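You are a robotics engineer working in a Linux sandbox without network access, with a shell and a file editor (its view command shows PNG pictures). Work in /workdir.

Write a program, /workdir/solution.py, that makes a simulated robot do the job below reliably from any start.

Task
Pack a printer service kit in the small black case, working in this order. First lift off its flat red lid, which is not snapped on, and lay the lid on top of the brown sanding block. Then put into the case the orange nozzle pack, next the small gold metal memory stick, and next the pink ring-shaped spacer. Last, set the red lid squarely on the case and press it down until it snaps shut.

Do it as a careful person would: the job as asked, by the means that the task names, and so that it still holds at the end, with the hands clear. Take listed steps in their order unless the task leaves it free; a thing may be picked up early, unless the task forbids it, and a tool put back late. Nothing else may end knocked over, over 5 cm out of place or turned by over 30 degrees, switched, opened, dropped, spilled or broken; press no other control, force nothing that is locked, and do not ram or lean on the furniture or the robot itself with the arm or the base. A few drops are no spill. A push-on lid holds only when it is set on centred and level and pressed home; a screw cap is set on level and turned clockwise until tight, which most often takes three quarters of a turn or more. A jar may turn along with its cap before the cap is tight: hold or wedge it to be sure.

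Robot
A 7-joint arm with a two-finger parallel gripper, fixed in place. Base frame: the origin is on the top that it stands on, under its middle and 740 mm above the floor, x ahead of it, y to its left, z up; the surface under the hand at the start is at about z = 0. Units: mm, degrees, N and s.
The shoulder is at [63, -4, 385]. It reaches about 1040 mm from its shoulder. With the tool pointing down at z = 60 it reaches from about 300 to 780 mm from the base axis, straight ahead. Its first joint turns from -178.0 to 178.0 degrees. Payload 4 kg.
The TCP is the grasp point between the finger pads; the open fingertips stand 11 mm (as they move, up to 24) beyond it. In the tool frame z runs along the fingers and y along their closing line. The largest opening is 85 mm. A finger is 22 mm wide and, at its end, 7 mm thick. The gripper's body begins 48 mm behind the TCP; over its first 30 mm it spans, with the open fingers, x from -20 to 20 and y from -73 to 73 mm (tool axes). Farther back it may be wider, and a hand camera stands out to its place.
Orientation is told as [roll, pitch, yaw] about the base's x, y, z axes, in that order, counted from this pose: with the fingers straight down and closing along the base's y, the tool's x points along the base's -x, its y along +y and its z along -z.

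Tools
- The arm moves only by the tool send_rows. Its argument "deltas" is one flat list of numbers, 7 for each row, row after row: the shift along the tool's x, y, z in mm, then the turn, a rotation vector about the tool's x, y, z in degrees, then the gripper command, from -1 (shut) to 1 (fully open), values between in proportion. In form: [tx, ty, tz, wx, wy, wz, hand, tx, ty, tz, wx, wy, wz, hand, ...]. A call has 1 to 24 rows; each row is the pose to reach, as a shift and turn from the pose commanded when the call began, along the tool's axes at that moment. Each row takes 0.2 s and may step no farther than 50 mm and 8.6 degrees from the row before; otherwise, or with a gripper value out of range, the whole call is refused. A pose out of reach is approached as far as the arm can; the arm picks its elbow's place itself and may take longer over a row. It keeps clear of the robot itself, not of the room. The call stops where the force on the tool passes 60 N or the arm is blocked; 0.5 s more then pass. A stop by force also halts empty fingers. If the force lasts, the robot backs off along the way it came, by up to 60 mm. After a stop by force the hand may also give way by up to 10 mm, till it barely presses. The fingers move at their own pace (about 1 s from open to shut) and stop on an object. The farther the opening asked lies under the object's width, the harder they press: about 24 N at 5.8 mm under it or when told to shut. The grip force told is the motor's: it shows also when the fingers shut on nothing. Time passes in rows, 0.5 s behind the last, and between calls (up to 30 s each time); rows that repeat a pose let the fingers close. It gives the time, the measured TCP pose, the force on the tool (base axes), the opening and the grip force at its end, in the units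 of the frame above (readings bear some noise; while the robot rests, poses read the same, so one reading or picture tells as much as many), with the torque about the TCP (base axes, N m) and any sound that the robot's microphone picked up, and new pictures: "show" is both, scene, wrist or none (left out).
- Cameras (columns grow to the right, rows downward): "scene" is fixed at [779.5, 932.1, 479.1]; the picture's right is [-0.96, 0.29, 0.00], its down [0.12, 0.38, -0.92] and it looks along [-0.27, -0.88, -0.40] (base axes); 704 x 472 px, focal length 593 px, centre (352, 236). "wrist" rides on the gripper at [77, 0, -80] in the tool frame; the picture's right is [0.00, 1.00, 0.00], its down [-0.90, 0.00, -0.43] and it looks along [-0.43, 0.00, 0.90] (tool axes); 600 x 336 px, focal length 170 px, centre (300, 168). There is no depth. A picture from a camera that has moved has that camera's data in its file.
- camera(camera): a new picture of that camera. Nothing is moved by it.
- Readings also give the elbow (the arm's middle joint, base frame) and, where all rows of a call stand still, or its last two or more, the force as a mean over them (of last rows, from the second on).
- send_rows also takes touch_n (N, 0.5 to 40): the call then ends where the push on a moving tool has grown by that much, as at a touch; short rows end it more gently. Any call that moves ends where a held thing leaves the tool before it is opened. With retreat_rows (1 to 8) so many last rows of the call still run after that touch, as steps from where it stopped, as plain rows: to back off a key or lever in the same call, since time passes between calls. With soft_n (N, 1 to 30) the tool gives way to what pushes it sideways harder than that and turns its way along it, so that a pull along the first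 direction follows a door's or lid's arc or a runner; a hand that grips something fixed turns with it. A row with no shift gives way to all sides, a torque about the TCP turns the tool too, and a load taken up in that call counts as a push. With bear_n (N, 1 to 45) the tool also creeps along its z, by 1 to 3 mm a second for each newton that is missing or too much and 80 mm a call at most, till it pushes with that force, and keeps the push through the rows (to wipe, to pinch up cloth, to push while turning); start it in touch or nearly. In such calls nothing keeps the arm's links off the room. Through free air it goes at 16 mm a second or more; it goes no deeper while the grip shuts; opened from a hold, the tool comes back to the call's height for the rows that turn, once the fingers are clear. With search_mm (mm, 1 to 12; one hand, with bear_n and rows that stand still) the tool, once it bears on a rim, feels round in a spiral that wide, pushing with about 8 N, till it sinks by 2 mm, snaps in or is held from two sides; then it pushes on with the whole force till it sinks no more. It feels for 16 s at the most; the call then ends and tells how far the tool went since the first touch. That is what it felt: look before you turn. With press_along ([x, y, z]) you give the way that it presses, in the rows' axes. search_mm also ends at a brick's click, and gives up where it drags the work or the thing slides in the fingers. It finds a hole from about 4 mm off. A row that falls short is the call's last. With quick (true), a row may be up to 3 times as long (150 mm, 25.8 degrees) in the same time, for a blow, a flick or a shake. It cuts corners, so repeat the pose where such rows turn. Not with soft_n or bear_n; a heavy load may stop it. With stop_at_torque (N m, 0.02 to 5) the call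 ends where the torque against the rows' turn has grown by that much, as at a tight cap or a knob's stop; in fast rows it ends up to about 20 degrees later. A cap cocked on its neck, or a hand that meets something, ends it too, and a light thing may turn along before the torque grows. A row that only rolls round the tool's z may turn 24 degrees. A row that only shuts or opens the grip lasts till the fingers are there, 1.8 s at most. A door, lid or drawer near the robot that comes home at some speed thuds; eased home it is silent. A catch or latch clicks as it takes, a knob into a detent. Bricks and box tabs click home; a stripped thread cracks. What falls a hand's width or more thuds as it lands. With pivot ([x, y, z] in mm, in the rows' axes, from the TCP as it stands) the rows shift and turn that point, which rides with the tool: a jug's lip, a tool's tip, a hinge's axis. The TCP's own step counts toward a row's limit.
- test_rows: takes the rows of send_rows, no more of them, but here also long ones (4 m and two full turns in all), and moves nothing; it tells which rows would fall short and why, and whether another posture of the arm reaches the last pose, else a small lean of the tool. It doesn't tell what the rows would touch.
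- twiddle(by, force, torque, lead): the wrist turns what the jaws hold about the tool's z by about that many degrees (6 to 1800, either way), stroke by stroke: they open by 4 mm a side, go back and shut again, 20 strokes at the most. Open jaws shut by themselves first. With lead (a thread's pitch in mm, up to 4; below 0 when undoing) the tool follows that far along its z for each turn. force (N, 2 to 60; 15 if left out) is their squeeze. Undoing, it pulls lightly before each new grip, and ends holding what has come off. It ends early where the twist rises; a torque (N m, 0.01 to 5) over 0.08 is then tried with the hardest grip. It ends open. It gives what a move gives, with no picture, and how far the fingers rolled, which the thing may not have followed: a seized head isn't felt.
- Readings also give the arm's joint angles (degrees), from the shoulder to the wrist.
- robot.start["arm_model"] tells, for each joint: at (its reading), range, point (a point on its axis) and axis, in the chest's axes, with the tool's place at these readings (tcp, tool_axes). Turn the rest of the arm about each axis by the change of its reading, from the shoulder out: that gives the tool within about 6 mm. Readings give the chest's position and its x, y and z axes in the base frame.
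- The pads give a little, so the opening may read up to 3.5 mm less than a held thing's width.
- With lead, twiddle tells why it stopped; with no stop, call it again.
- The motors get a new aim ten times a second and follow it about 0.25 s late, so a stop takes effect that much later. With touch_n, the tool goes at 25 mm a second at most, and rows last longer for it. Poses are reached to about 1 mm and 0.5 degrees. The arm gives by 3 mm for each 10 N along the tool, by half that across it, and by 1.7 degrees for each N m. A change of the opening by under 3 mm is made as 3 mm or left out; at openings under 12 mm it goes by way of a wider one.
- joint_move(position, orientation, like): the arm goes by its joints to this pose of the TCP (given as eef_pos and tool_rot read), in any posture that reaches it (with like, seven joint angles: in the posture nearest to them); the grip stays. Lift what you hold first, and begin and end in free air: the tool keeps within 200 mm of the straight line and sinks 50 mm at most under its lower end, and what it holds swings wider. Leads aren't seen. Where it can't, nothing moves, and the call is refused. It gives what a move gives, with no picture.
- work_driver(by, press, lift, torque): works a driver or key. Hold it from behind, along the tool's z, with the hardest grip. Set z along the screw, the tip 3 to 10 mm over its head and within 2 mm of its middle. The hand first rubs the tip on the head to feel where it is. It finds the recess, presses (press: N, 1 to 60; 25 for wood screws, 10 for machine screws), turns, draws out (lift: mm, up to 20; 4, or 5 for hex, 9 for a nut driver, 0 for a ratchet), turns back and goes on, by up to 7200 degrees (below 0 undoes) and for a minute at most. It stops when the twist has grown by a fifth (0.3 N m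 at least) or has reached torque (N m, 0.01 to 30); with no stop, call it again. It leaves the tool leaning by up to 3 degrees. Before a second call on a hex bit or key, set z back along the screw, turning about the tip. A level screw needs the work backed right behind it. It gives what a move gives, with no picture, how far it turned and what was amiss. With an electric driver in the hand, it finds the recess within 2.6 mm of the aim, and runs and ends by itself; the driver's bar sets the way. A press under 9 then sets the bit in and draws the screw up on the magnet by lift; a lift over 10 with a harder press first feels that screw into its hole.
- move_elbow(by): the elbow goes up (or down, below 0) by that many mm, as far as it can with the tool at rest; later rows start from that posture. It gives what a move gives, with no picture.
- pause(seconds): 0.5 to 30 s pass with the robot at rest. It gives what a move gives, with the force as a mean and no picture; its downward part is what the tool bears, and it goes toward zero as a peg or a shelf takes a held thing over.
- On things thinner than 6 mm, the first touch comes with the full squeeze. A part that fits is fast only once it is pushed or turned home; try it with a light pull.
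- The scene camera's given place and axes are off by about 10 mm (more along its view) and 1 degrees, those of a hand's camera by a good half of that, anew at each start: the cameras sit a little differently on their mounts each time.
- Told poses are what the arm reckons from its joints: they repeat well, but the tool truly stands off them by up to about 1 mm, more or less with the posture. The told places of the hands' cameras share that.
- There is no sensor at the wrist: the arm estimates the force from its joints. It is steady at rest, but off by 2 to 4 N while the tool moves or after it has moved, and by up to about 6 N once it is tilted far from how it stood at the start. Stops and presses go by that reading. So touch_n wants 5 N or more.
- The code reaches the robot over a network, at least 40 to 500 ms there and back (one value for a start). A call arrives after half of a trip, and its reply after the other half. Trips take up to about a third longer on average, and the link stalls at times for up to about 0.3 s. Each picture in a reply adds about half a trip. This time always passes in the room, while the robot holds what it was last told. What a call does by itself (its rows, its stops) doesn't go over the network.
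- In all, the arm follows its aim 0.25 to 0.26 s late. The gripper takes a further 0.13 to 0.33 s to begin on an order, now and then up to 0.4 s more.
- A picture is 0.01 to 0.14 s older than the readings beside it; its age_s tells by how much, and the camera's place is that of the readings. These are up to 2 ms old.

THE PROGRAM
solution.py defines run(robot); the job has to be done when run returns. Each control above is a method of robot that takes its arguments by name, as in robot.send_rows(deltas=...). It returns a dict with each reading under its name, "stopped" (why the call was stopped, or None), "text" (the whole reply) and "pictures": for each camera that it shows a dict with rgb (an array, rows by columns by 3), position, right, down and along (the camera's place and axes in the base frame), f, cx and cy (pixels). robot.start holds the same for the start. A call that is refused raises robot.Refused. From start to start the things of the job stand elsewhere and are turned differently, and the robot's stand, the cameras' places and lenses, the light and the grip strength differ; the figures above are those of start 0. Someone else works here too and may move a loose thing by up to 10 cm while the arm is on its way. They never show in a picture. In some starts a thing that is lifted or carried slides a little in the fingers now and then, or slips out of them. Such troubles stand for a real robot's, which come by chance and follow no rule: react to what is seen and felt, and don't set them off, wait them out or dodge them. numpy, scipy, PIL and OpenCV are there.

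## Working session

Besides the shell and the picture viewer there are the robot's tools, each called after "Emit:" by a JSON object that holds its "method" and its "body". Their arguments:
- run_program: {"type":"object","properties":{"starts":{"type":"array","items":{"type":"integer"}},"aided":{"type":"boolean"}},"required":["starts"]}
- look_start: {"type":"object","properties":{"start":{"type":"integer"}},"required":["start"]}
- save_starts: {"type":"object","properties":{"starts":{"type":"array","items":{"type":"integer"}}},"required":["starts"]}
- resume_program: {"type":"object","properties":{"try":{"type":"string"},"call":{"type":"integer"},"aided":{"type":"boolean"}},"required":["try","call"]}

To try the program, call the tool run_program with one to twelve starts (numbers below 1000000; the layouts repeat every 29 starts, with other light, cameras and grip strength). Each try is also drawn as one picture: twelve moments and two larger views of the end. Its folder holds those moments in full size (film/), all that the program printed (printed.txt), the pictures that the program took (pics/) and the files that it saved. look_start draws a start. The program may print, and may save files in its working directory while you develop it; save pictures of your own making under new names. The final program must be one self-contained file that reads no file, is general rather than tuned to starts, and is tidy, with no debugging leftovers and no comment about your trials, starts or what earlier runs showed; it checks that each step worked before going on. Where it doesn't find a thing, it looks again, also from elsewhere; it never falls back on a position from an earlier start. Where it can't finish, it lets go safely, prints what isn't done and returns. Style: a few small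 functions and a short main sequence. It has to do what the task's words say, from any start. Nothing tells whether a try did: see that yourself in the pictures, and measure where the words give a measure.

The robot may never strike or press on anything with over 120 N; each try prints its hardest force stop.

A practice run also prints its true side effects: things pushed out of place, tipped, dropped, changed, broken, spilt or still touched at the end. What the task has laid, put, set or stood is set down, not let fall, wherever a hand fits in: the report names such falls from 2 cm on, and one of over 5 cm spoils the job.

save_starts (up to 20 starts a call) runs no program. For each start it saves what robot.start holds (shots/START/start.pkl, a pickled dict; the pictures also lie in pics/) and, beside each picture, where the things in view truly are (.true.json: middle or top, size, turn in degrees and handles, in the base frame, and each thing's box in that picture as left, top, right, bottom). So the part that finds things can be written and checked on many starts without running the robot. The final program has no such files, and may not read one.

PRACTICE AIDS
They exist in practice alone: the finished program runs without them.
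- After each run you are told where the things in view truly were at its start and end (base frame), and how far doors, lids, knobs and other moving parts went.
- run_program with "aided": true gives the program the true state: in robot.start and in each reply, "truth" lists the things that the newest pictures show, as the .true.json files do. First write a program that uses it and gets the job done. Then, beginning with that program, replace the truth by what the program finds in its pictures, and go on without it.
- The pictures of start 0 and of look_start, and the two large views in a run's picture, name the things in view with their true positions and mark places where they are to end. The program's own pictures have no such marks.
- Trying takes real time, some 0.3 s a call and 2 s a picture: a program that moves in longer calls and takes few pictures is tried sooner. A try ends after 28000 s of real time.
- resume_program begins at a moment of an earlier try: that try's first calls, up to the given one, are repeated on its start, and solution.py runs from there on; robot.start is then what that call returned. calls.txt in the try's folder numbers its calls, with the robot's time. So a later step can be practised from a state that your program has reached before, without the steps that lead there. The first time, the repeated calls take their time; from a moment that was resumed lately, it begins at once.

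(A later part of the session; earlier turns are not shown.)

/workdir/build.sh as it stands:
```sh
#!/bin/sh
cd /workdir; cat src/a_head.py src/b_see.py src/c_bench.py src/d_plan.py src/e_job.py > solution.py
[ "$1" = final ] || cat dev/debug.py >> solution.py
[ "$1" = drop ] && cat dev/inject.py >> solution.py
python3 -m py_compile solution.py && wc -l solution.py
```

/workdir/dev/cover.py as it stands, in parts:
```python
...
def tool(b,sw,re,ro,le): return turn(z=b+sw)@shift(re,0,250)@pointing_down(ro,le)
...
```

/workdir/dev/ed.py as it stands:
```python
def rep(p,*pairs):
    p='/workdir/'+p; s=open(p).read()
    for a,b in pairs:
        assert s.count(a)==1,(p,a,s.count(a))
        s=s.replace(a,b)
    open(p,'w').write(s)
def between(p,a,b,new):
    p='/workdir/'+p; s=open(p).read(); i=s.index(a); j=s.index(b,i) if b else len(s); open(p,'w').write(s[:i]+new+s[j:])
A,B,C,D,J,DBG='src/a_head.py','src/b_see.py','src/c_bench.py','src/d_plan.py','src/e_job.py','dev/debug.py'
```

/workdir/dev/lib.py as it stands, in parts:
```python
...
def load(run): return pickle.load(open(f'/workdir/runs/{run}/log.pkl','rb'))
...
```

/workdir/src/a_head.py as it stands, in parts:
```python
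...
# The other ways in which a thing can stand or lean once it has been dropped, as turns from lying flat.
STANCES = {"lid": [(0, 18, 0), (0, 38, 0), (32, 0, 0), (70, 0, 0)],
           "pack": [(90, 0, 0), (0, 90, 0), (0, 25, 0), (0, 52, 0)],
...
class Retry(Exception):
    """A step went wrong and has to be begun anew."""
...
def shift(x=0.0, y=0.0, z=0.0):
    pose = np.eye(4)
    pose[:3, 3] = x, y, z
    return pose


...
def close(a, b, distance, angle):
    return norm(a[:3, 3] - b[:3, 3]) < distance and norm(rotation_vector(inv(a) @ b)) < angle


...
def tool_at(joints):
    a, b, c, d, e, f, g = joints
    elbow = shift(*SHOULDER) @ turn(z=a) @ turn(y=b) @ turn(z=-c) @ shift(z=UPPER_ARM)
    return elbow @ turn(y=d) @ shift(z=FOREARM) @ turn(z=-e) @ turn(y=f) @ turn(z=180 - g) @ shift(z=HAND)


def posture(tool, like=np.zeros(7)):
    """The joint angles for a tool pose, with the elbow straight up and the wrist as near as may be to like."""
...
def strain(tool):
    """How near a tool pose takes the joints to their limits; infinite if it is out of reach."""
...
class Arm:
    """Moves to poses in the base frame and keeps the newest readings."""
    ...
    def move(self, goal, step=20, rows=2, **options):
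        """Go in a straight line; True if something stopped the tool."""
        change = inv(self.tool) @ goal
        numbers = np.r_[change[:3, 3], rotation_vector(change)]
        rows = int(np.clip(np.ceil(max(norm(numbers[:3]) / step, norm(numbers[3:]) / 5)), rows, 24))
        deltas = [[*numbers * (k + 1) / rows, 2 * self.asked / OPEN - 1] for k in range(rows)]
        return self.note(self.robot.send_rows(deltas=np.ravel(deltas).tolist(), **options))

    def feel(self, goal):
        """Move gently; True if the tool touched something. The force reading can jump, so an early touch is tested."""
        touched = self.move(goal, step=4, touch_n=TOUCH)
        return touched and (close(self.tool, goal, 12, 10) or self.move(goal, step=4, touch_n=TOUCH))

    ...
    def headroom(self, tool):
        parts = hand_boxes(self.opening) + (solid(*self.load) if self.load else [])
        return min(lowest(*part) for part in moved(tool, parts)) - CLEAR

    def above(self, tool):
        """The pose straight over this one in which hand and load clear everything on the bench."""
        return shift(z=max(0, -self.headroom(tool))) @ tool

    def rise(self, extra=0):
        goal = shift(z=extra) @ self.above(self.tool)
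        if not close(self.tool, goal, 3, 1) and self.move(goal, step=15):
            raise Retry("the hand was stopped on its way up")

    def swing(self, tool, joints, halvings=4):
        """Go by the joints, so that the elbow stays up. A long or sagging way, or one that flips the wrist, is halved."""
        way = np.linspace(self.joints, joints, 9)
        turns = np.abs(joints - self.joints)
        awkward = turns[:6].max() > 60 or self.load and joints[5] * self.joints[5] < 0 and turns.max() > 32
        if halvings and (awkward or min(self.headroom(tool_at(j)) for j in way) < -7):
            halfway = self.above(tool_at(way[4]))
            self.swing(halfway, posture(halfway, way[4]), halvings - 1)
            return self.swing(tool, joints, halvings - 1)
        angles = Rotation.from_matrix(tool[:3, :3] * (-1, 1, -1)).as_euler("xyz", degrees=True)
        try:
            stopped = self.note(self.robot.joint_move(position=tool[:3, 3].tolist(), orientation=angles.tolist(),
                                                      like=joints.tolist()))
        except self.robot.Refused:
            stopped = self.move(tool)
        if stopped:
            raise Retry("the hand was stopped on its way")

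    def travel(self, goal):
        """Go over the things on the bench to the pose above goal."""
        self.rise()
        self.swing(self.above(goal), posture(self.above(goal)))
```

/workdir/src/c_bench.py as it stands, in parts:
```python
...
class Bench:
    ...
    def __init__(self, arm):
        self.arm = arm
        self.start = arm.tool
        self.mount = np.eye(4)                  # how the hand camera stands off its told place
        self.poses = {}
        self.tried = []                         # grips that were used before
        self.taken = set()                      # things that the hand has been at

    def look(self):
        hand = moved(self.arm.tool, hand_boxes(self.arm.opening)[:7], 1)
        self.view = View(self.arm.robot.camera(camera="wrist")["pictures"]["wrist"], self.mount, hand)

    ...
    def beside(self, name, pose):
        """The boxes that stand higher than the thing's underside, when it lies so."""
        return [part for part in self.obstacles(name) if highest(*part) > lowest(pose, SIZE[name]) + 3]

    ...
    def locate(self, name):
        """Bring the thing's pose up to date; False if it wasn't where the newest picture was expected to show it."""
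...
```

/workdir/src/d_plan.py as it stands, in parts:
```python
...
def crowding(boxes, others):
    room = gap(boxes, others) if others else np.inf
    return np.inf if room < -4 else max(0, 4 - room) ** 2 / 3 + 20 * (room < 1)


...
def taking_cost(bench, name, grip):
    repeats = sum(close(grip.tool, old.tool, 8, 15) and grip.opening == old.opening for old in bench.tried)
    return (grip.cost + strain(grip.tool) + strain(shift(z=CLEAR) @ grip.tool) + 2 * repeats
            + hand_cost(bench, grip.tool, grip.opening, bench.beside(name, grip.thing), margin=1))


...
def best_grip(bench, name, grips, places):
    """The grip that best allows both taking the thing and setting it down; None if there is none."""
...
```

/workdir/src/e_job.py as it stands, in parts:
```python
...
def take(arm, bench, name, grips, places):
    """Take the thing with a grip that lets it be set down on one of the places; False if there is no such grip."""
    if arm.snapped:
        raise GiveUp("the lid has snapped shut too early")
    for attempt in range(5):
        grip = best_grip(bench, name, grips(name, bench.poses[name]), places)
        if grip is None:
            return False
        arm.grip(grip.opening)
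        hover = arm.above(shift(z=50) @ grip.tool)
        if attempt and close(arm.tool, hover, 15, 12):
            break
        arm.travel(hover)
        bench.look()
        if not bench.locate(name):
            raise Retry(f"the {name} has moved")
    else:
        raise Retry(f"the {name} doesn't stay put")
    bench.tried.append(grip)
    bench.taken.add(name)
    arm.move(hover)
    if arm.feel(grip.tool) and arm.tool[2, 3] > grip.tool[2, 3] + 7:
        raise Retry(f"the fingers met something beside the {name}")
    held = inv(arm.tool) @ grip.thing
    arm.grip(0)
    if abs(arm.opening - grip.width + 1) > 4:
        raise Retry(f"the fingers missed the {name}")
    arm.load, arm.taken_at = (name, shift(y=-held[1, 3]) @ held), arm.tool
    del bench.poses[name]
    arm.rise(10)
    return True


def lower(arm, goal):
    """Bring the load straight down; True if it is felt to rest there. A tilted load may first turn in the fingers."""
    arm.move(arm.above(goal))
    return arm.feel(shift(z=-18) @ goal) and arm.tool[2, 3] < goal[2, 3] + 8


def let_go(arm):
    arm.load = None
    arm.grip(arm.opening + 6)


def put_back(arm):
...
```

View /tmp/o.png

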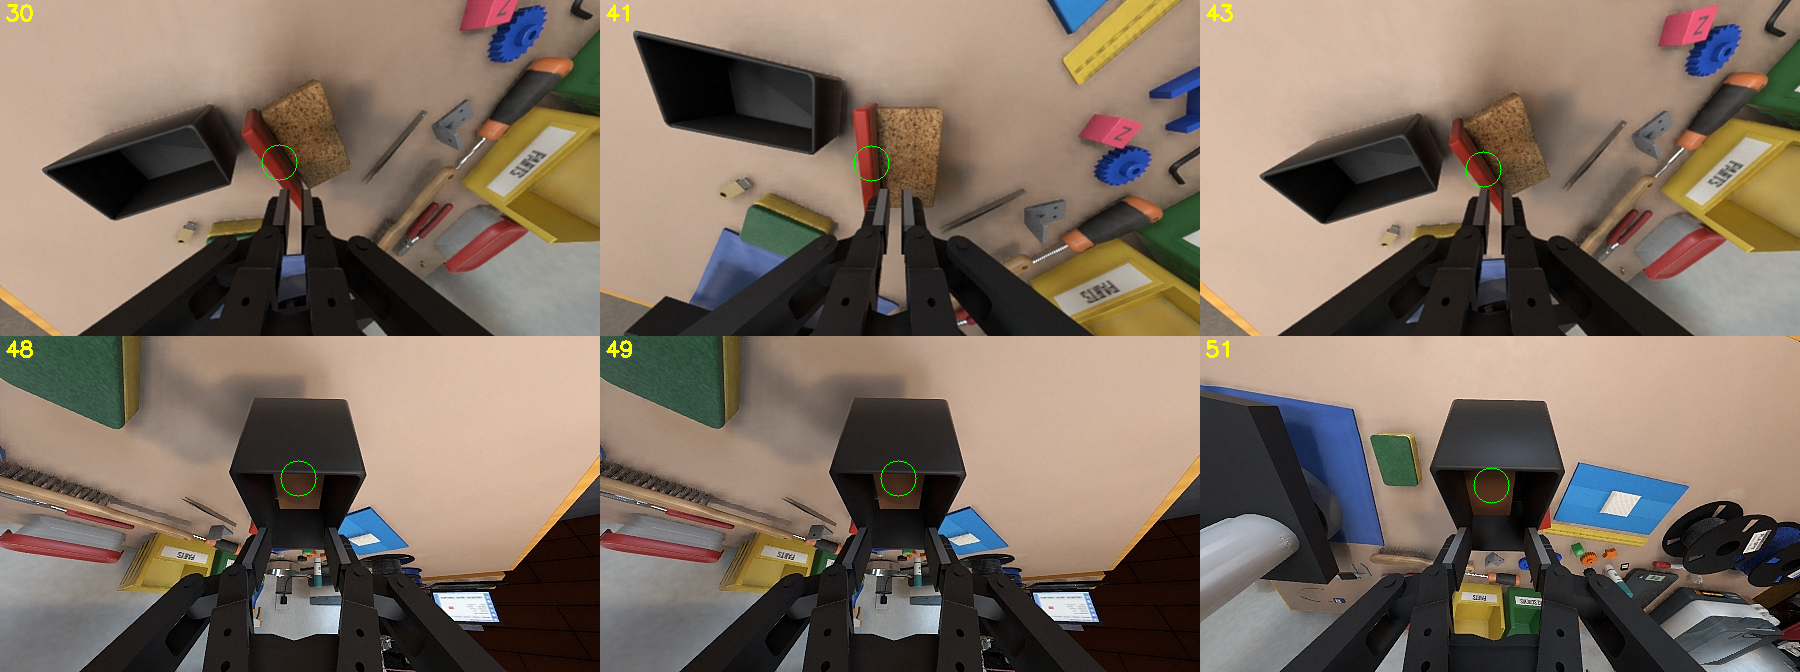

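```bash
cd /workdir/dev; python3 - <<'E'
from ed import *
rep(A,('''(32, 0, 0), (70, 0, 0)],''','''(32, 0, 0), (62, 0, 0), (90, 0, 0)],'''))
between(A,'    def swing(self','        angles = Rotation','''    def swing(self, tool, joints, halvings=4):
        """Go by the joints, so that the elbow stays up.

        A way is halved if it is long or sags, or if it flips the wrist or swings wide with a load.
        """
        way = np.linspace(self.joints, joints, 9)
        halfway, turns = self.above(tool_at(way[4])), np.abs(joints - self.joints)
        awkward = turns[:6].max() > 60 or min(self.headroom(tool_at(j)) for j in way) < -7
        if self.load:
            inward = (((self.tool + tool) / 2 - halfway) @ self.load[1])[:2, 3]
            awkward |= joints[5] * self.joints[5] < 0 and turns.max() > 32
            if strain(shift(*inward) @ halfway) < np.inf:
                halfway, awkward = shift(*inward) @ halfway, awkward or norm(inward) > 30
        if halvings and awkward:
            self.swing(halfway, posture(halfway, way[4]), halvings - 1)
            return self.swing(tool, joints, halvings - 1)
''')
between(J,'def lower(arm, goal):','def let_go','''def lower(arm, goal):
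    """Bring the load straight down; True if it comes to rest there."""
    arm.move(arm.above(goal))
    if arm.load[0] == "pack":       # no deeper, or the fingertips could get wedged in the case
        rests = arm.feel(goal) or True
    else:                           # a tilted load turns in the fingers before it is felt
        rests = arm.feel(shift(z=-7) @ goal) or arm.feel(shift(z=-18) @ goal)
    return rests and arm.tool[2, 3] < goal[2, 3] + 8


''')
between(J,'    for attempt in range(5):','    bench.tried.append','''    for looks in range(3):
        grip = best_grip(bench, name, grips(name, bench.poses[name]), places)
        if grip is None:
            return False
        arm.grip(grip.opening)
        hover = arm.above(shift(z=50) @ grip.tool)
        if looks and close(arm.tool, hover, 15, 12):
            break
        arm.travel(hover)
        if looks < 2:
            bench.look()
            if not bench.locate(name):
                raise Retry(f"the {name} has moved")
''')
rep(J,('''        raise Retry(f"the fingers met something beside the {name}")
''','''        bench.bumps += 1
        raise Retry(f"the fingers met something beside the {name}")
'''),
('''    del bench.poses[name]
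    arm.rise(10)''','''    del bench.poses[name]
    bench.bumps = 0
    arm.rise(10)'''))
rep(C,('''        self.taken = set() ''','''        self.bumps = 0                          # how often the fingers have met something since the last good grip
        self.taken = set() '''))
rep(D,('bench.beside(name, grip.thing), margin=1)','bench.beside(name, grip.thing), margin=1 + min(4, 2 * bench.bumps))'),
('room < -4','room < -2'))
E
cat > t7.py <<'E'
from lib import *
import re
class Fake:
    Refused=KeyError
    def __init__(s): s.n=0
def sim(t0,j0,t1,load,op):
    arm=Arm.__new__(Arm); arm.tool=t0; arm.joints=j0; arm.load=load; arm.opening=op; arm.snapped=False; pts=[]; n=[0]
    def jm(position,orientation,like):
        for j in np.linspace(arm.joints,like,12): pts.append((tool_at(j)@load[1])[:2,3])
        n[0]+=1
        return dict(grip_width=op,**{'joint angles':like},eef_pos=position,tool_rot=orientation,stopped=None)
    arm.robot=types.SimpleNamespace(joint_move=jm,Refused=KeyError)
    arm.swing(t1,posture(t1))
    a,b=(t0@load[1])[:2,3],(t1@load[1])[:2,3]; P=np.array(pts); u=np.clip((P-a)@(b-a)/max((b-a)@(b-a),1),0,1)
    return norm(P-a-u[:,None]*(b-a),axis=1).max(),n[0]
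res=[]
for r in sorted(glob.glob('/workdir/runs/02[345]_*')):
    L=load(os.path.basename(r))
    for e0,e1 in zip(L,L[1:]):
        if e1['load'] and not e0['load']:
            d,n=sim(e0['tool'],posture(e0['tool']),e1['tool'],e1['load'],e1['opening']); res.append((d,n,e1['load'][0]))
for nm in ('lid','pack','stick','spacer'):
    R=np.array([x[:2] for x in res if x[2]==nm]); print(nm,len(R),np.percentile(R[:,0],[50,90,100]).round(),np.percentile(R[:,1],[50,90,100]))
E
OMP_NUM_THREADS=1 python3 t7.py; cd ..; cp src/a_head.py /tmp/a_new.py; cp old/src_022/a_head.py src/a_head.py; cd dev; python3 t7.py; cp /tmp/a_new.py ../src/a_head.py; cat plan_test.py
```

```text
lid 54 [ 3. 12. 19.] [1. 5. 5.]
pack 25 [ 7. 18. 25.] [4. 6. 7.]
stick 22 [12. 20. 29.] [2. 2. 2.]
spacer 21 [3. 6. 7.] [5. 5. 5.]
lid 54 [ 3. 19. 44.] [1. 5. 5.]
pack 25 [ 41. 129. 199.] [4. 6. 7.]
stick 22 [ 18.  71. 104.] [1. 2. 2.]
spacer 21 [10. 25. 28.] [5. 5. 5.]
import json,time,sys,types,pickle
exec(''.join(open(f'/workdir/src/{f}.py').read() for f in('a_head','b_see','c_bench','d_plan','e_job')))
NAMES={'fuse case lid':'lid','fuse case':'case','sanding block':'block','nozzle pack':'pack','metal memory stick':'stick','pink printed spacer':'spacer'}
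def lay(b,name,flip=0,r=520):
    spots=[turn(z=bearing(b.middle())+15)@shift(r) for r in range(460,701,60)]; spot=spots[2]
    keep=dict(b.poses)
    for n in list(b.poses):
        if n!=name and n!='case' and norm((b.poses[n]-spot)[:2,3])<130: del b.poses[n]
    pl=[(resting(name,spot@turn(z=yaw)@turn(*tilt)@turn(x=flip),0),norm(tilt)/10) for spot,yaw,tilt in product(spots,range(0,360,30),SETTLING)]
    gr=best_grip(b,name,any_grips(name,b.poses[name]),pl)
    if not gr: b.poses=keep; return 'NONE'
    held=inv(gr.tool)@gr.thing; c=taking_cost(b,name,gr); del b.poses[name]; c2,tool,th=best_place(b,name,pl,held,gr.width); b.poses=keep
    return f"{c:.0f}+{c2:.0f} w{gr.width} l{norm(tilt_to(gr.tool[:3,2])):.0f}>{norm(tilt_to(tool[:3,2])):.0f} t{np.degrees(np.arccos(abs((tool@held)[2,2]))):.0f} j{(posture(gr.tool)[[0,1,3]]-(bearing(b.middle()),0,0)).round().astype(int)}{(posture(tool)[[0,1,3]]-(bearing(b.middle()),0,0)).round().astype(int)}"
for s in map(int,sys.argv[1:]):
    d=pickle.load(open(f'shots/{s}/start.pkl','rb')); arm=Arm(types.SimpleNamespace(start=d)); b=Bench(arm)
    for t in json.load(open(f'shots/{s}/pics/000_scene.true.json'))['things']:
        if t['name'] in NAMES: b.poses[NAMES[t['name']]]=shift(*t['centre'])@turn(z=t['yaw'])
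    o=[];t0=time.time()
    o.append('flip '+lay(b,'lid',180))
    if s%7==0:
        for n,st in (('pack',(90,0,0)),('pack',(0,90,0)),('stick',(90,0,0))):
            p=b.poses[n]; b.poses[n]=resting(n,p@turn(*st),0); o.append(n+' '+lay(b,n)); b.poses[n]=p
    for name,sup in (('lid','block'),('pack','case'),('stick','case'),('spacer','case'),('lid','case')):
        pl=places_for(b,name,sup); gr=best_grip(b,name,packing_grips(name,b.poses[name]),pl)
        if not gr: o.append(name+' LAY '+lay(b,name)); b.poses[name]=resting(name,b.poses['case']@shift(20*(name=='stick')),4+18*(name=='stick')); continue
        held=inv(gr.tool)@gr.thing; c=taking_cost(b,name,gr)
        del b.poses[name]; c2,tool,th=best_place(b,name,pl,held,gr.width)
        o.append(f"{c:.0f}+{c2:.0f}")
        b.poses[name]=th if name!='pack' else resting(name,b.poses['case'],4)
    print(s,'|'.join(o),f'press {norm(tilt_to(best_press(b,"lid")[:3,2])):.0f}',f'{time.time()-t0:.0f}s',flush=True)
```

```bash
cd /workdir; sed -i "s/^    o.append('flip '+lay(b,'lid',180))/    if 'FLIP' in __import__('os').environ: o.append('flip '+lay(b,'lid',180))/; s/if s%7==0:/if 0:/" dev/plan_test.py; (OMP_NUM_THREADS=1 python3 dev/plan_test.py $(seq 0 14) > /tmp/p1 &  OMP_NUM_THREADS=1 python3 dev/plan_test.py $(seq 15 28) > /tmp/p2; wait); cat /tmp/p1 /tmp/p2; ./build.sh
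```

```text
0 1+0|1+2|1+2|1+1|1+1 press 0 2s
1 1+0|2+1|0+2|1+1|1+1 press 0 2s
2 0+0|1+1|0+1|1+2|0+0 press 0 1s
3 1+0|1+1|0+2|1+1|1+0 press 0 2s
4 1+0|2+1|4+3|1+2|0+1 press 0 3s
5 0+1|1+1|stick LAY 2+0 w50 l0>0 t0 j[  9  56 101][19 73 52]|1+2|1+0 press 0 2s
6 0+0|1+1|0+2|1+2|0+0 press 0 1s
7 1+0|pack LAY 4+0 w80 l30>30 t0 j[-6 79 44][ 22  59 129]|0+2|1+2|1+0 press 0 3s
8 1+0|2+2|1+2|1+1|1+1 press 0 3s
9 1+0|5+2|0+2|1+1|0+1 press 0 2s
10 0+1|2+1|1+1|1+2|1+0 press 0 2s
11 0+0|2+1|1+1|1+2|0+0 press 0 3s
12 1+2|1+1|1+1|1+2|1+0 press 0 2s
13 1+0|6+2|1+2|1+1|0+1 press 0 2s
14 1+1|2+1|1+2|1+2|1+1 press 0 2s
15 0+0|2+1|2+1|1+2|0+0 press 0 2s
16 1+1|3+1|1+2|1+2|1+0 press 0 3s
17 0+1|3+2|1+1|0+2|1+0 press 0 2s
18 1+0|1+1|0+1|1+2|1+0 press 0 1s
19 1+1|1+1|0+2|1+2|1+1 press 0 2s
20 0+0|1+1|1+1|1+2|1+0 press 0 2s
21 0+1|1+1|0+2|1+2|1+0 press 0 2s
22 1+0|2+1|1+2|1+2|1+0 press 0 2s
23 1+0|1+1|2+3|1+2|1+0 press 0 2s
24 0+2|3+1|1+2|0+2|2+0 press 0 2s
25 1+0|2+1|0+1|1+2|1+0 press 0 2s
26 1+0|1+2|0+2|1+1|0+1 press 0 2s
27 1+0|2+1|1+2|0+2|1+0 press 0 2s
28 1+0|1+1|0+2|0+1|0+1 press 0 1s
1159 solution.py
```

Emit:
{"method": "run_program", "body": {"starts": [92,87,88,90,91,93,95,96,97,100]}}

```text
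start 92: the program ran to its end; ended at 313 s after 176 calls; force stops 0; side effects: none; picture: runs/026_start92/film.png
truly, at the start (base frame, mm): fuse case lid middle [381.0, 246.0, 67.0], turned 0.0 degrees; sanding block middle [458.0, 137.0, 15.0], turned 79.0 degrees; nozzle pack middle [810.0, 345.0, 9.0], turned 21.0 degrees; fuse case middle [381.0, 246.0, 30.0], turned 0.0 degrees; metal memory stick middle [420.0, 306.0, 3.0], turned -21.0 degrees; pink printed spacer middle [480.0, 518.0, 10.0], turned -161.0 degrees; blue printed gear middle [585.0, -50.0, 10.0], turned 79.0 degrees; grey printed bracket middle [490.0, -52.0, 18.0], turned -32.0 degrees; cross screwdriver middle [480.0, -120.0, 15.0], turned -178.0 degrees; pink printed cube middle [588.0, 12.0, 13.0], turned 116.0 degrees; blue printed hook middle [651.0, -23.0, 8.0], turned -106.0 degrees; steel tweezers middle [434.0, 20.0, 4.0], turned 166.0 degrees; tweezer leaf middle [437.0, 14.0, 4.0], turned to -0.0 degrees (shut 0.0, open 4.0); hex key middle [670.0, -115.0, 3.0], turned -175.0 degrees; white printed spacer middle [698.0, -66.0, 10.0], turned 42.0 degrees; orange filament spool middle [610.0, -330.0, 453.0], turned -140.0 degrees
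truly, at the end (base frame, mm): fuse case lid middle [379.0, 247.0, 67.0], turned 0.0 degrees; sanding block middle [458.0, 137.0, 15.0], turned 79.0 degrees; fuse case middle [379.0, 246.0, 30.0], turned 0.0 degrees; sponge middle [250.0, 200.0, 16.0]; tweezer leaf middle [437.0, 14.0, 4.0], turned to -0.0 degrees (shut 0.0, open 4.0); steel tweezers middle [434.0, 20.0, 4.0], turned 166.0 degrees; grey printed bracket middle [490.0, -52.0, 18.0], turned -32.0 degrees; pink printed cube middle [588.0, 12.0, 13.0], turned 116.0 degrees; wire brush middle [300.0, -68.0, 20.0], turned -179.0 degrees; blue printed gear middle [585.0, -50.0, 10.0], turned 79.0 degrees; stuck first layer middle [750.0, 190.0, 9.0], turned 180.0 degrees; spare build plate middle [750.0, 190.0, 3.0], turned 180.0 degrees; cross screwdriver middle [480.0, -120.0, 15.0], turned -178.0 degrees; microfibre cloth middle [23.0, 105.0, 3.0], its own corners [[174.0, 272.0, 3.0], [-142.0, 255.0, 4.0], [-128.0, -61.0, 3.0], [190.0, -46.0, 5.0]], 100% lying open; blue printed hook middle [651.0, -23.0, 8.0], turned -106.0 degrees; green printed cube middle [710.0, 35.0, 13.0], turned -143.0 degrees
truly, parts that move: tweezer leaf turns from 0 (shut) to 4 (open) degrees: -0 at the start, -0 to -0 on the way, -0 at the end
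197 LAID stick True [595. 368. 105.] [34. 64. -1. 56.  0. 60. -3.]
197 RETRY the stick had to be moved first
end 313 snapped True cpu 27

start 87: the program ran to its end; ended at 279 s after 143 calls; force stops 0; side effects: none; picture: runs/026_start87/film.png
truly, at the start (base frame, mm): fuse case lid middle [525.0, 41.0, 67.0], turned 84.0 degrees; sanding block middle [407.0, 170.0, 15.0], turned 138.0 degrees; nozzle pack middle [810.0, 228.0, 9.0], turned 35.0 degrees; fuse case middle [525.0, 40.0, 30.0], turned 84.0 degrees; metal memory stick middle [355.0, 53.0, 3.0], turned -91.0 degrees; pink printed spacer middle [647.0, 414.0, 10.0], turned -1.0 degrees; sponge middle [250.0, 100.0, 16.0]
truly, at the end (base frame, mm): fuse case lid middle [525.0, 42.0, 66.0], turned 83.0 degrees; sanding block middle [407.0, 170.0, 15.0], turned 138.0 degrees; fuse case middle [525.0, 42.0, 30.0], turned 84.0 degrees; pink printed cube middle [588.0, -88.0, 13.0], turned 116.0 degrees; steel tweezers middle [434.0, -80.0, 4.0], turned 166.0 degrees; tweezer leaf middle [437.0, -86.0, 4.0], turned to -0.0 degrees (shut 0.0, open 4.0); grey printed bracket middle [490.0, -152.0, 18.0], turned -32.0 degrees; blue printed gear middle [585.0, -150.0, 10.0], turned 79.0 degrees; green printed cube middle [710.0, -65.0, 13.0], turned -143.0 degrees; blue printed hook middle [651.0, -123.0, 8.0], turned -106.0 degrees; stuck first layer middle [750.0, 90.0, 9.0], turned 180.0 degrees; spare build plate middle [750.0, 90.0, 3.0], turned 180.0 degrees; ruler middle [750.0, -15.0, 2.0], turned 180.0 degrees; cross screwdriver middle [480.0, -220.0, 15.0], turned -178.0 degrees; white printed spacer middle [698.0, -166.0, 10.0], turned 42.0 degrees; sponge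 middle [250.0, 100.0, 16.0]
truly, parts that move: tweezer leaf turns from 0 (shut) to 4 (open) degrees: -0 at the start, -0 to -0 on the way, -0 at the end
end 278 snapped True cpu 23

start 88: the program ran to its end; ended at 261 s after 140 calls; force stops 0; side effects: none; picture: runs/026_start88/film.png
truly, at the start (base frame, mm): fuse case lid middle [363.0, 228.0, 67.0], turned -57.0 degrees; sanding block middle [381.0, 68.0, 15.0], turned -62.0 degrees; nozzle pack middle [708.0, 428.0, 9.0], turned 170.0 degrees; fuse case middle [362.0, 228.0, 30.0], turned -57.0 degrees; metal memory stick middle [414.0, 406.0, 3.0], turned -171.0 degrees; pink printed spacer middle [470.0, 124.0, 10.0], turned 34.0 degrees; sponge middle [250.0, 150.0, 16.0]
truly, at the end (base frame, mm): fuse case lid middle [364.0, 228.0, 67.0], turned -56.0 degrees; sanding block middle [381.0, 68.0, 15.0], turned -62.0 degrees; fuse case middle [361.0, 227.0, 30.0], turned -57.0 degrees; sponge middle [250.0, 150.0, 16.0]; tweezer leaf middle [437.0, -36.0, 4.0], turned to -0.0 degrees (shut 0.0, open 4.0); steel tweezers middle [434.0, -30.0, 4.0], turned 166.0 degrees; pink printed cube middle [588.0, -38.0, 13.0], turned 116.0 degrees; grey printed bracket middle [490.0, -102.0, 18.0], turned -32.0 degrees; wire brush middle [300.0, -118.0, 20.0], turned -179.0 degrees; microfibre cloth middle [23.0, 55.0, 3.0], its own corners [[174.0, 222.0, 3.0], [-142.0, 205.0, 4.0], [-128.0, -111.0, 3.0], [190.0, -96.0, 5.0]], 100% lying open; blue printed gear middle [585.0, -100.0, 10.0], turned 79.0 degrees; stuck first layer middle [750.0, 140.0, 9.0], turned 180.0 degrees; spare build plate middle [750.0, 140.0, 3.0], turned 180.0 degrees; cross screwdriver middle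 [480.0, -170.0, 15.0], turned -178.0 degrees
truly, parts that move: tweezer leaf turns from 0 (shut) to 4 (open) degrees: -0 at the start, -0 to -0 on the way, -0 at the end
end 261 snapped True cpu 17

start 90: the program ran to its end; ended at 334 s after 156 calls; force stops 0; side effects: none; picture: runs/026_start90/film.png
truly, at the start (base frame, mm): fuse case lid middle [443.0, -104.0, 67.0], turned 98.0 degrees; sanding block middle [203.0, -221.0, 15.0], turned -116.0 degrees; nozzle pack middle [442.0, -274.0, 9.0], turned -173.0 degrees; fuse case middle [443.0, -105.0, 30.0], turned 98.0 degrees; metal memory stick middle [598.0, 2.0, 3.0], turned -44.0 degrees; pink printed spacer middle [433.0, 71.0, 10.0], turned -111.0 degrees; pink printed cube middle [389.0, -443.0, 13.0], turned 71.0 degrees; steel tweezers middle [285.0, -328.0, 4.0], turned 121.0 degrees; sponge middle [283.0, -71.0, 16.0]; tweezer leaf middle [284.0, -334.0, 4.0], turned to -0.0 degrees (shut 0.0, open 4.0); stuck first layer middle [629.0, -431.0, 9.0], turned 135.0 degrees; spare build plate middle [629.0, -431.0, 3.0], turned 135.0 degrees
truly, at the end (base frame, mm): fuse case lid middle [445.0, -104.0, 66.0], turned 98.0 degrees; sanding block middle [203.0, -221.0, 15.0], turned -116.0 degrees; fuse case middle [445.0, -104.0, 30.0], turned 98.0 degrees; sponge middle [283.0, -71.0, 16.0]; tweezer leaf middle [284.0, -334.0, 4.0], turned to -0.0 degrees (shut 0.0, open 4.0); steel tweezers middle [285.0, -328.0, 4.0], turned 121.0 degrees; pink printed cube middle [389.0, -443.0, 13.0], turned 71.0 degrees; grey printed bracket middle [274.0, -419.0, 18.0], turned -77.0 degrees; wire brush middle [129.0, -296.0, 20.0], turned 136.0 degrees; stuck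 first layer middle [629.0, -431.0, 9.0], turned 135.0 degrees; spare build plate middle [629.0, -431.0, 3.0], turned 135.0 degrees; blue printed gear middle [343.0, -484.0, 10.0], turned 34.0 degrees; green printed cube middle [491.0, -513.0, 13.0], turned 172.0 degrees; microfibre cloth middle [55.0, 22.0, 3.0], its own corners [[280.0, 35.0, 3.0], [45.0, 245.0, 4.0], [-169.0, 12.0, 3.0], [66.0, -203.0, 5.0]], 100% lying open; blue printed hook middle [408.0, -512.0, 8.0], turned -151.0 degrees
truly, parts that move: tweezer leaf turns from 0 (shut) to 4 (open) degrees: -0 at the start, -0 to -0 on the way, -0 at the end
186 RETRY the fingers missed the stick
206 RETRY the stick has moved
end 333 snapped True cpu 22

start 91: the program ran to its end; ended at 411 s after 214 calls; force stops 0; side effects: none; picture: runs/026_start91/film.png
truly, at the start (base frame, mm): fuse case lid middle [417.0, -105.0, 67.0], turned -132.0 degrees; sanding block middle [503.0, -193.0, 15.0], turned 156.0 degrees; nozzle pack middle [721.0, -103.0, 9.0], turned 86.0 degrees; fuse case middle [417.0, -104.0, 30.0], turned -132.0 degrees; metal memory stick middle [275.0, 95.0, 3.0], turned 110.0 degrees; pink printed spacer middle [595.0, -50.0, 10.0], turned 112.0 degrees; sponge middle [283.0, -71.0, 16.0]
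truly, at the end (base frame, mm): fuse case lid middle [415.0, -104.0, 67.0], turned -132.0 degrees; sanding block middle [507.0, -189.0, 15.0], turned 156.0 degrees; fuse case middle [418.0, -104.0, 30.0], turned -132.0 degrees; sponge middle [283.0, -71.0, 16.0]; tweezer leaf middle [284.0, -334.0, 4.0], turned to -0.0 degrees (shut 0.0, open 4.0); steel tweezers middle [285.0, -328.0, 4.0], turned 121.0 degrees; pink printed cube middle [389.0, -443.0, 13.0], turned 71.0 degrees; grey printed bracket middle [274.0, -419.0, 18.0], turned -77.0 degrees; wire brush middle [129.0, -296.0, 20.0], turned 136.0 degrees; microfibre cloth middle [55.0, 22.0, 3.0], its own corners [[280.0, 35.0, 3.0], [45.0, 245.0, 4.0], [-169.0, 12.0, 3.0], [66.0, -203.0, 5.0]], 100% lying open; blue printed gear middle [343.0, -484.0, 10.0], turned 34.0 degrees; stuck first layer middle [629.0, -431.0, 9.0], turned 135.0 degrees; spare build plate middle [629.0, -431.0, 3.0], turned 135.0 degrees; cross screwdriver middle [219.0, -460.0, 15.0], turned 137.0 degrees; blue printed hook middle [408.0, -512.0, 8.0], turned -151.0 degrees; green printed cube middle [491.0, -513.0, 13.0], turned 172.0 degrees
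truly, parts that move: tweezer leaf turns from 0 (shut) to 4 (open) degrees: -0 at the start, -0 to -0 on the way, -0 at the end
114 RETRY the lid slipped out
169 RETRY the fingers met something beside the pack
189 RETRY the pack has moved
287 RETRY the stick slipped out
end 410 snapped True cpu 39

start 93: the program ran to its end; ended at 287 s after 145 calls; force stops 0; side effects: none; picture: runs/026_start93/film.png
truly, at the start (base frame, mm): fuse case lid middle [449.0, 362.0, 67.0], turned 180.0 degrees; sanding block middle [462.0, 145.0, 15.0], turned 48.0 degrees; nozzle pack middle [687.0, 361.0, 9.0], turned -141.0 degrees; fuse case middle [449.0, 362.0, 30.0], turned -180.0 degrees; metal memory stick middle [378.0, 522.0, 3.0], turned -160.0 degrees; pink printed spacer middle [595.0, 529.0, 10.0], turned 165.0 degrees; sponge middle [250.0, 200.0, 16.0]; steel tweezers middle [434.0, 20.0, 4.0], turned 166.0 degrees; tweezer leaf middle [437.0, 14.0, 4.0], turned to -0.0 degrees (shut 0.0, open 4.0)
truly, at the end (base frame, mm): fuse case lid middle [451.0, 364.0, 67.0], turned -180.0 degrees; sanding block middle [462.0, 145.0, 15.0], turned 48.0 degrees; fuse case middle [451.0, 364.0, 30.0], turned -180.0 degrees; sponge middle [250.0, 200.0, 16.0]; stuck first layer middle [750.0, 190.0, 9.0], turned 180.0 degrees; spare build plate middle [750.0, 190.0, 3.0], turned 180.0 degrees; steel tweezers middle [434.0, 20.0, 4.0], turned 166.0 degrees; tweezer leaf middle [437.0, 14.0, 4.0], turned to -0.0 degrees (shut 0.0, open 4.0); pink printed cube middle [588.0, 12.0, 13.0], turned 116.0 degrees; grey printed bracket middle [490.0, -52.0, 18.0], turned -32.0 degrees; ruler middle [750.0, 85.0, 2.0], turned 180.0 degrees
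truly, parts that move: tweezer leaf turns from 0 (shut) to 4 (open) degrees: -0 at the start, -0 to -0 on the way, -0 at the end
end 286 snapped True cpu 18

start 95: the program ran to its end; ended at 261 s after 152 calls; force stops 0; side effects: none; picture: runs/026_start95/film.png
truly, at the start (base frame, mm): fuse case lid middle [247.0, -525.0, 67.0], turned -171.0 degrees; sanding block middle [65.0, -272.0, 15.0], turned -63.0 degrees; nozzle pack middle [391.0, -628.0, 9.0], turned -49.0 degrees; fuse case middle [248.0, -525.0, 30.0], turned -171.0 degrees; metal memory stick middle [504.0, -494.0, 3.0], turned -143.0 degrees; pink printed spacer middle [348.0, -307.0, 10.0], turned 31.0 degrees; sponge middle [200.0, -250.0, 16.0]
truly, at the end (base frame, mm): fuse case lid middle [221.0, -524.0, 67.0], turned -165.0 degrees; sanding block middle [65.0, -272.0, 15.0], turned -63.0 degrees; fuse case middle [221.0, -524.0, 30.0], turned -165.0 degrees; pink printed cube middle [12.0, -588.0, 13.0], turned 26.0 degrees; steel tweezers middle [20.0, -434.0, 4.0], turned 76.0 degrees; tweezer leaf middle [14.0, -437.0, 4.0], turned to -0.0 degrees (shut 0.0, open 4.0); stuck first layer middle [190.0, -750.0, 9.0], turned 90.0 degrees; spare build plate middle [190.0, -750.0, 3.0], turned 90.0 degrees; green printed cube middle [35.0, -710.0, 13.0], turned 127.0 degrees; ruler middle [85.0, -750.0, 2.0], turned 90.0 degrees; sponge middle [200.0, -250.0, 16.0]; grey printed bracket middle [-52.0, -490.0, 18.0], turned -122.0 degrees; blue printed hook middle [-23.0, -651.0, 8.0], turned 164.0 degrees; blue printed gear middle [-50.0, -585.0, 10.0], turned -11.0 degrees; orange printed gear middle [0.0, -765.0, 10.0], turned 90.0 degrees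; white printed spacer middle [-66.0, -698.0, 10.0], turned -48.0 degrees
truly, parts that move: tweezer leaf turns from 0 (shut) to 4 (open) degrees: -0 at the start, -0 to -0 on the way, -0 at the end; sliding caliper jaw slides from 0 (shut) to 150 (open) mm: 21 at the start, 21 to 21 on the way, 21 at the end
end 260 snapped True cpu 19

start 96: the program ran to its end; ended at 243 s after 139 calls; force stops 0; side effects: none; picture: runs/026_start96/film.png
truly, at the start (base frame, mm): fuse case lid middle [575.0, 199.0, 67.0], turned 90.0 degrees; sanding block middle [424.0, 96.0, 15.0], turned 44.0 degrees; nozzle pack middle [721.0, 356.0, 9.0], turned 139.0 degrees; fuse case middle [575.0, 198.0, 30.0], turned 90.0 degrees; metal memory stick middle [368.0, 260.0, 3.0], turned -103.0 degrees; pink printed spacer middle [569.0, 284.0, 10.0], turned 169.0 degrees; sponge middle [250.0, 150.0, 16.0]; steel tweezers middle [434.0, -30.0, 4.0], turned 166.0 degrees; tweezer leaf middle [437.0, -36.0, 4.0], turned to -0.0 degrees (shut 0.0, open 4.0); pink printed cube middle [588.0, -38.0, 13.0], turned 116.0 degrees; grey printed bracket middle [490.0, -102.0, 18.0], turned -32.0 degrees; stuck first layer middle [750.0, 140.0, 9.0], turned 180.0 degrees; spare build plate middle [750.0, 140.0, 3.0], turned 180.0 degrees; blue printed gear middle [585.0, -100.0, 10.0], turned 79.0 degrees; green printed cube middle [710.0, -15.0, 13.0], turned -143.0 degrees
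truly, at the end (base frame, mm): fuse case lid middle [578.0, 198.0, 67.0], turned 90.0 degrees; sanding block middle [424.0, 96.0, 15.0], turned 44.0 degrees; fuse case middle [577.0, 198.0, 30.0], turned 90.0 degrees; stuck first layer middle [750.0, 140.0, 9.0], turned 180.0 degrees; spare build plate middle [750.0, 140.0, 3.0], turned 180.0 degrees; pink printed cube middle [588.0, -38.0, 13.0], turned 116.0 degrees; ruler middle [750.0, 35.0, 2.0], turned 180.0 degrees; green printed cube middle [710.0, -15.0, 13.0], turned -143.0 degrees; steel tweezers middle [434.0, -30.0, 4.0], turned 166.0 degrees; tweezer leaf middle [437.0, -36.0, 4.0], turned to -0.0 degrees (shut 0.0, open 4.0); blue printed hook middle [651.0, -73.0, 8.0], turned -106.0 degrees; blue printed gear middle [585.0, -100.0, 10.0], turned 79.0 degrees; grey printed bracket middle [490.0, -102.0, 18.0], turned -32.0 degrees; orange printed gear middle [765.0, -50.0, 10.0], turned 180.0 degrees; sponge middle [250.0, 150.0, 16.0]; orange printed star middle [818.0, -19.0, 6.0], turned 153.0 degrees
truly, parts that move: tweezer leaf turns from 0 (shut) to 4 (open) degrees: -0 at the start, -0 to -0 on the way, -0 at the end
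end 243 snapped True cpu 19

start 97: the program ran to its end; ended at 713 s after 385 calls; force stops 0; side effects: none; picture: runs/026_start97/film.png
truly, at the start (base frame, mm): fuse case lid middle [424.0, 225.0, 67.0], turned -134.0 degrees; sanding block middle [519.0, 73.0, 15.0], turned -79.0 degrees; nozzle pack middle [505.0, 411.0, 9.0], turned 3.0 degrees; fuse case middle [425.0, 226.0, 30.0], turned -134.0 degrees; metal memory stick middle [341.0, 425.0, 3.0], turned 150.0 degrees; pink printed spacer middle [406.0, 320.0, 10.0], turned -36.0 degrees; sponge middle [250.0, 150.0, 16.0]
truly, at the end (base frame, mm): fuse case lid middle [519.0, 73.0, 36.0], turned 102.0 degrees; sanding block middle [519.0, 73.0, 15.0], turned -79.0 degrees; fuse case middle [424.0, 225.0, 30.0], turned -134.0 degrees; pink printed spacer middle [516.0, 377.0, 10.0], turned 151.0 degrees; stuck first layer middle [750.0, 140.0, 9.0], turned 180.0 degrees; spare build plate middle [750.0, 140.0, 3.0], turned 180.0 degrees; sponge middle [250.0, 150.0, 16.0]
truly, parts that move: tweezer leaf turns from 0 (shut) to 4 (open) degrees: -0 at the start, -0 to -0 on the way, -0 at the end
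229 LAID spacer True [615. 333. 109.] [31. 63.  0. 57. -0. 60. -2.]
229 RETRY the spacer had to be moved first
275 LAID spacer True [516. 377. 109.] [39. 56. -1. 73.  1. 51. -4.]
275 RETRY the spacer had to be moved first
316 LAID spacer True [614. 335. 110.] [31. 63. -0. 57. -0. 60. -2.]
316 RETRY the spacer had to be moved first
359 LAID spacer True [516. 377. 108.] [39. 56. -1. 73.  1. 50. -4.]
359 RETRY the spacer had to be moved first
402 LAID spacer True [614. 335. 109.] [31. 63. -0. 57.  1. 60. -3.]
402 RETRY the spacer had to be moved first
445 LAID spacer True [517. 378. 108.] [39. 56. -0. 73.  0. 50. -3.]
445 RETRY the spacer had to be moved first
491 LAID spacer True [614. 334. 108.] [31. 63.  0. 57. -0. 60. -2.]
491 RETRY the spacer had to be moved first
532 LAID spacer True [517. 378. 109.] [40. 56.  0. 73.  0. 50. -4.]
532 RETRY the spacer had to be moved first
581 LAID spacer True [614. 336. 108.] [31. 63. -1. 56.  1. 60. -3.]
581 RETRY the spacer had to be moved first
628 LAID spacer True [516. 377. 109.] [39. 56. -0. 73.  1. 51. -4.]
628 RETRY the spacer had to be moved first
669 LAID spacer True [614. 335. 109.] [31. 63. -0. 57.  1. 60. -2.]
669 RETRY the spacer had to be moved first
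710 LAID spacer True [516. 377. 108.] [39. 56. -0. 74.  0. 50. -3.]
710 RETRY the spacer had to be moved first
Stopped: the spacer had to be moved first. Not done: put the spacer into the case; snap the lid shut on the case.
end 713 snapped False cpu 75

start 100: the program ran to its end; ended at 678 s after 368 calls; force stops 0; side effects: none; picture: runs/026_start100/film.png
truly, at the start (base frame, mm): fuse case lid middle [398.0, 232.0, 67.0], turned -61.0 degrees; sanding block middle [432.0, 93.0, 15.0], turned -139.0 degrees; nozzle pack middle [731.0, 426.0, 9.0], turned 152.0 degrees; fuse case middle [397.0, 232.0, 30.0], turned -61.0 degrees; metal memory stick middle [252.0, 233.0, 3.0], turned -23.0 degrees; pink printed spacer middle [573.0, 331.0, 10.0], turned -132.0 degrees; sponge middle [250.0, 150.0, 16.0]; steel tweezers middle [434.0, -30.0, 4.0], turned 166.0 degrees; pink printed cube middle [588.0, -38.0, 13.0], turned 116.0 degrees; tweezer leaf middle [437.0, -36.0, 4.0], turned to -0.0 degrees (shut 0.0, open 4.0); stuck first layer middle [750.0, 140.0, 9.0], turned 180.0 degrees
truly, at the end (base frame, mm): fuse case lid middle [431.0, 91.0, 36.0], turned -138.0 degrees; sanding block middle [432.0, 93.0, 15.0], turned -139.0 degrees; nozzle pack middle [398.0, 231.0, 13.0], turned -62.0 degrees; fuse case middle [397.0, 232.0, 30.0], turned -61.0 degrees; metal memory stick middle [534.0, 226.0, 3.0], turned 23.0 degrees; pink printed spacer middle [573.0, 331.0, 10.0], turned -132.0 degrees; stuck first layer middle [750.0, 140.0, 9.0], turned 180.0 degrees; spare build plate middle [750.0, 140.0, 3.0], turned 180.0 degrees; pink printed cube middle [588.0, -38.0, 13.0], turned 116.0 degrees; ruler middle [750.0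, 35.0, 2.0], turned 180.0 degrees; steel tweezers middle [434.0, -30.0, 4.0], turned 166.0 degrees; green printed cube middle [710.0, -15.0, 13.0], turned -143.0 degrees; tweezer leaf middle [437.0, -36.0, 4.0], turned to -0.0 degrees (shut 0.0, open 4.0); sponge middle [250.0, 150.0, 16.0]; blue printed hook middle [651.0, -73.0, 8.0], turned -106.0 degrees; blue printed gear middle [585.0, -100.0, 10.0], turned 79.0 degrees
truly, parts that move: tweezer leaf turns from 0 (shut) to 4 (open) degrees: -0 at the start, -0 to -0 on the way, -0 at the end
78 confirm stick [251. 233.   3.] False pic 21
215 LAID stick True [444. 386. 111.] [44. 57. -2. 72.  1. 61. -4.]
215 RETRY the stick had to be moved first
257 LAID stick True [529. 236. 110.] [26. 50. -0. 90.  0. 40. -3.]
257 RETRY the stick had to be moved first
295 LAID stick True [470. 338. 109.] [39. 50. -1. 88.  0. 42. -4.]
295 RETRY the stick had to be moved first
334 LAID stick True [534. 226. 109.] [26. 50.  0. 90. -1. 41. -2.]
334 RETRY the stick had to be moved first
373 LAID stick True [471. 337. 108.] [38. 50. -1. 89.  2. 41. -5.]
373 RETRY the stick had to be moved first
412 LAID stick True [534. 225. 110.] [25. 50. -0. 90.  0. 41. -2.]
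412 RETRY the stick had to be moved first
449 LAID stick True [471. 338. 108.] [39. 50. -1. 88.  1. 42. -4.]
449 RETRY the stick had to be moved first
491 LAID stick True [550. 233. 111.] [25. 65.  0. 56. -1. 79. -2.]
491 RETRY the stick had to be moved first
553 LAID stick True [485. 348. 112.] [38. 66. -1. 54. -0. 80. -3.]
553 RETRY the stick had to be moved first
594 LAID stick True [534. 226. 110.] [25. 49.  0. 90. -0. 40. -2.]
594 RETRY the stick had to be moved first
632 LAID stick True [471. 336. 110.] [39. 50. -1. 88.  1. 42. -5.]
632 RETRY the stick had to be moved first
675 LAID stick True [550. 233. 112.] [25. 64.  1. 57. -1. 79. -1.]
675 RETRY the stick had to be moved first
Stopped: the stick had to be moved first. Not done: put the memory stick into the case; put the spacer into the case; snap the lid shut on the case.
end 678 snapped False cpu 90
```

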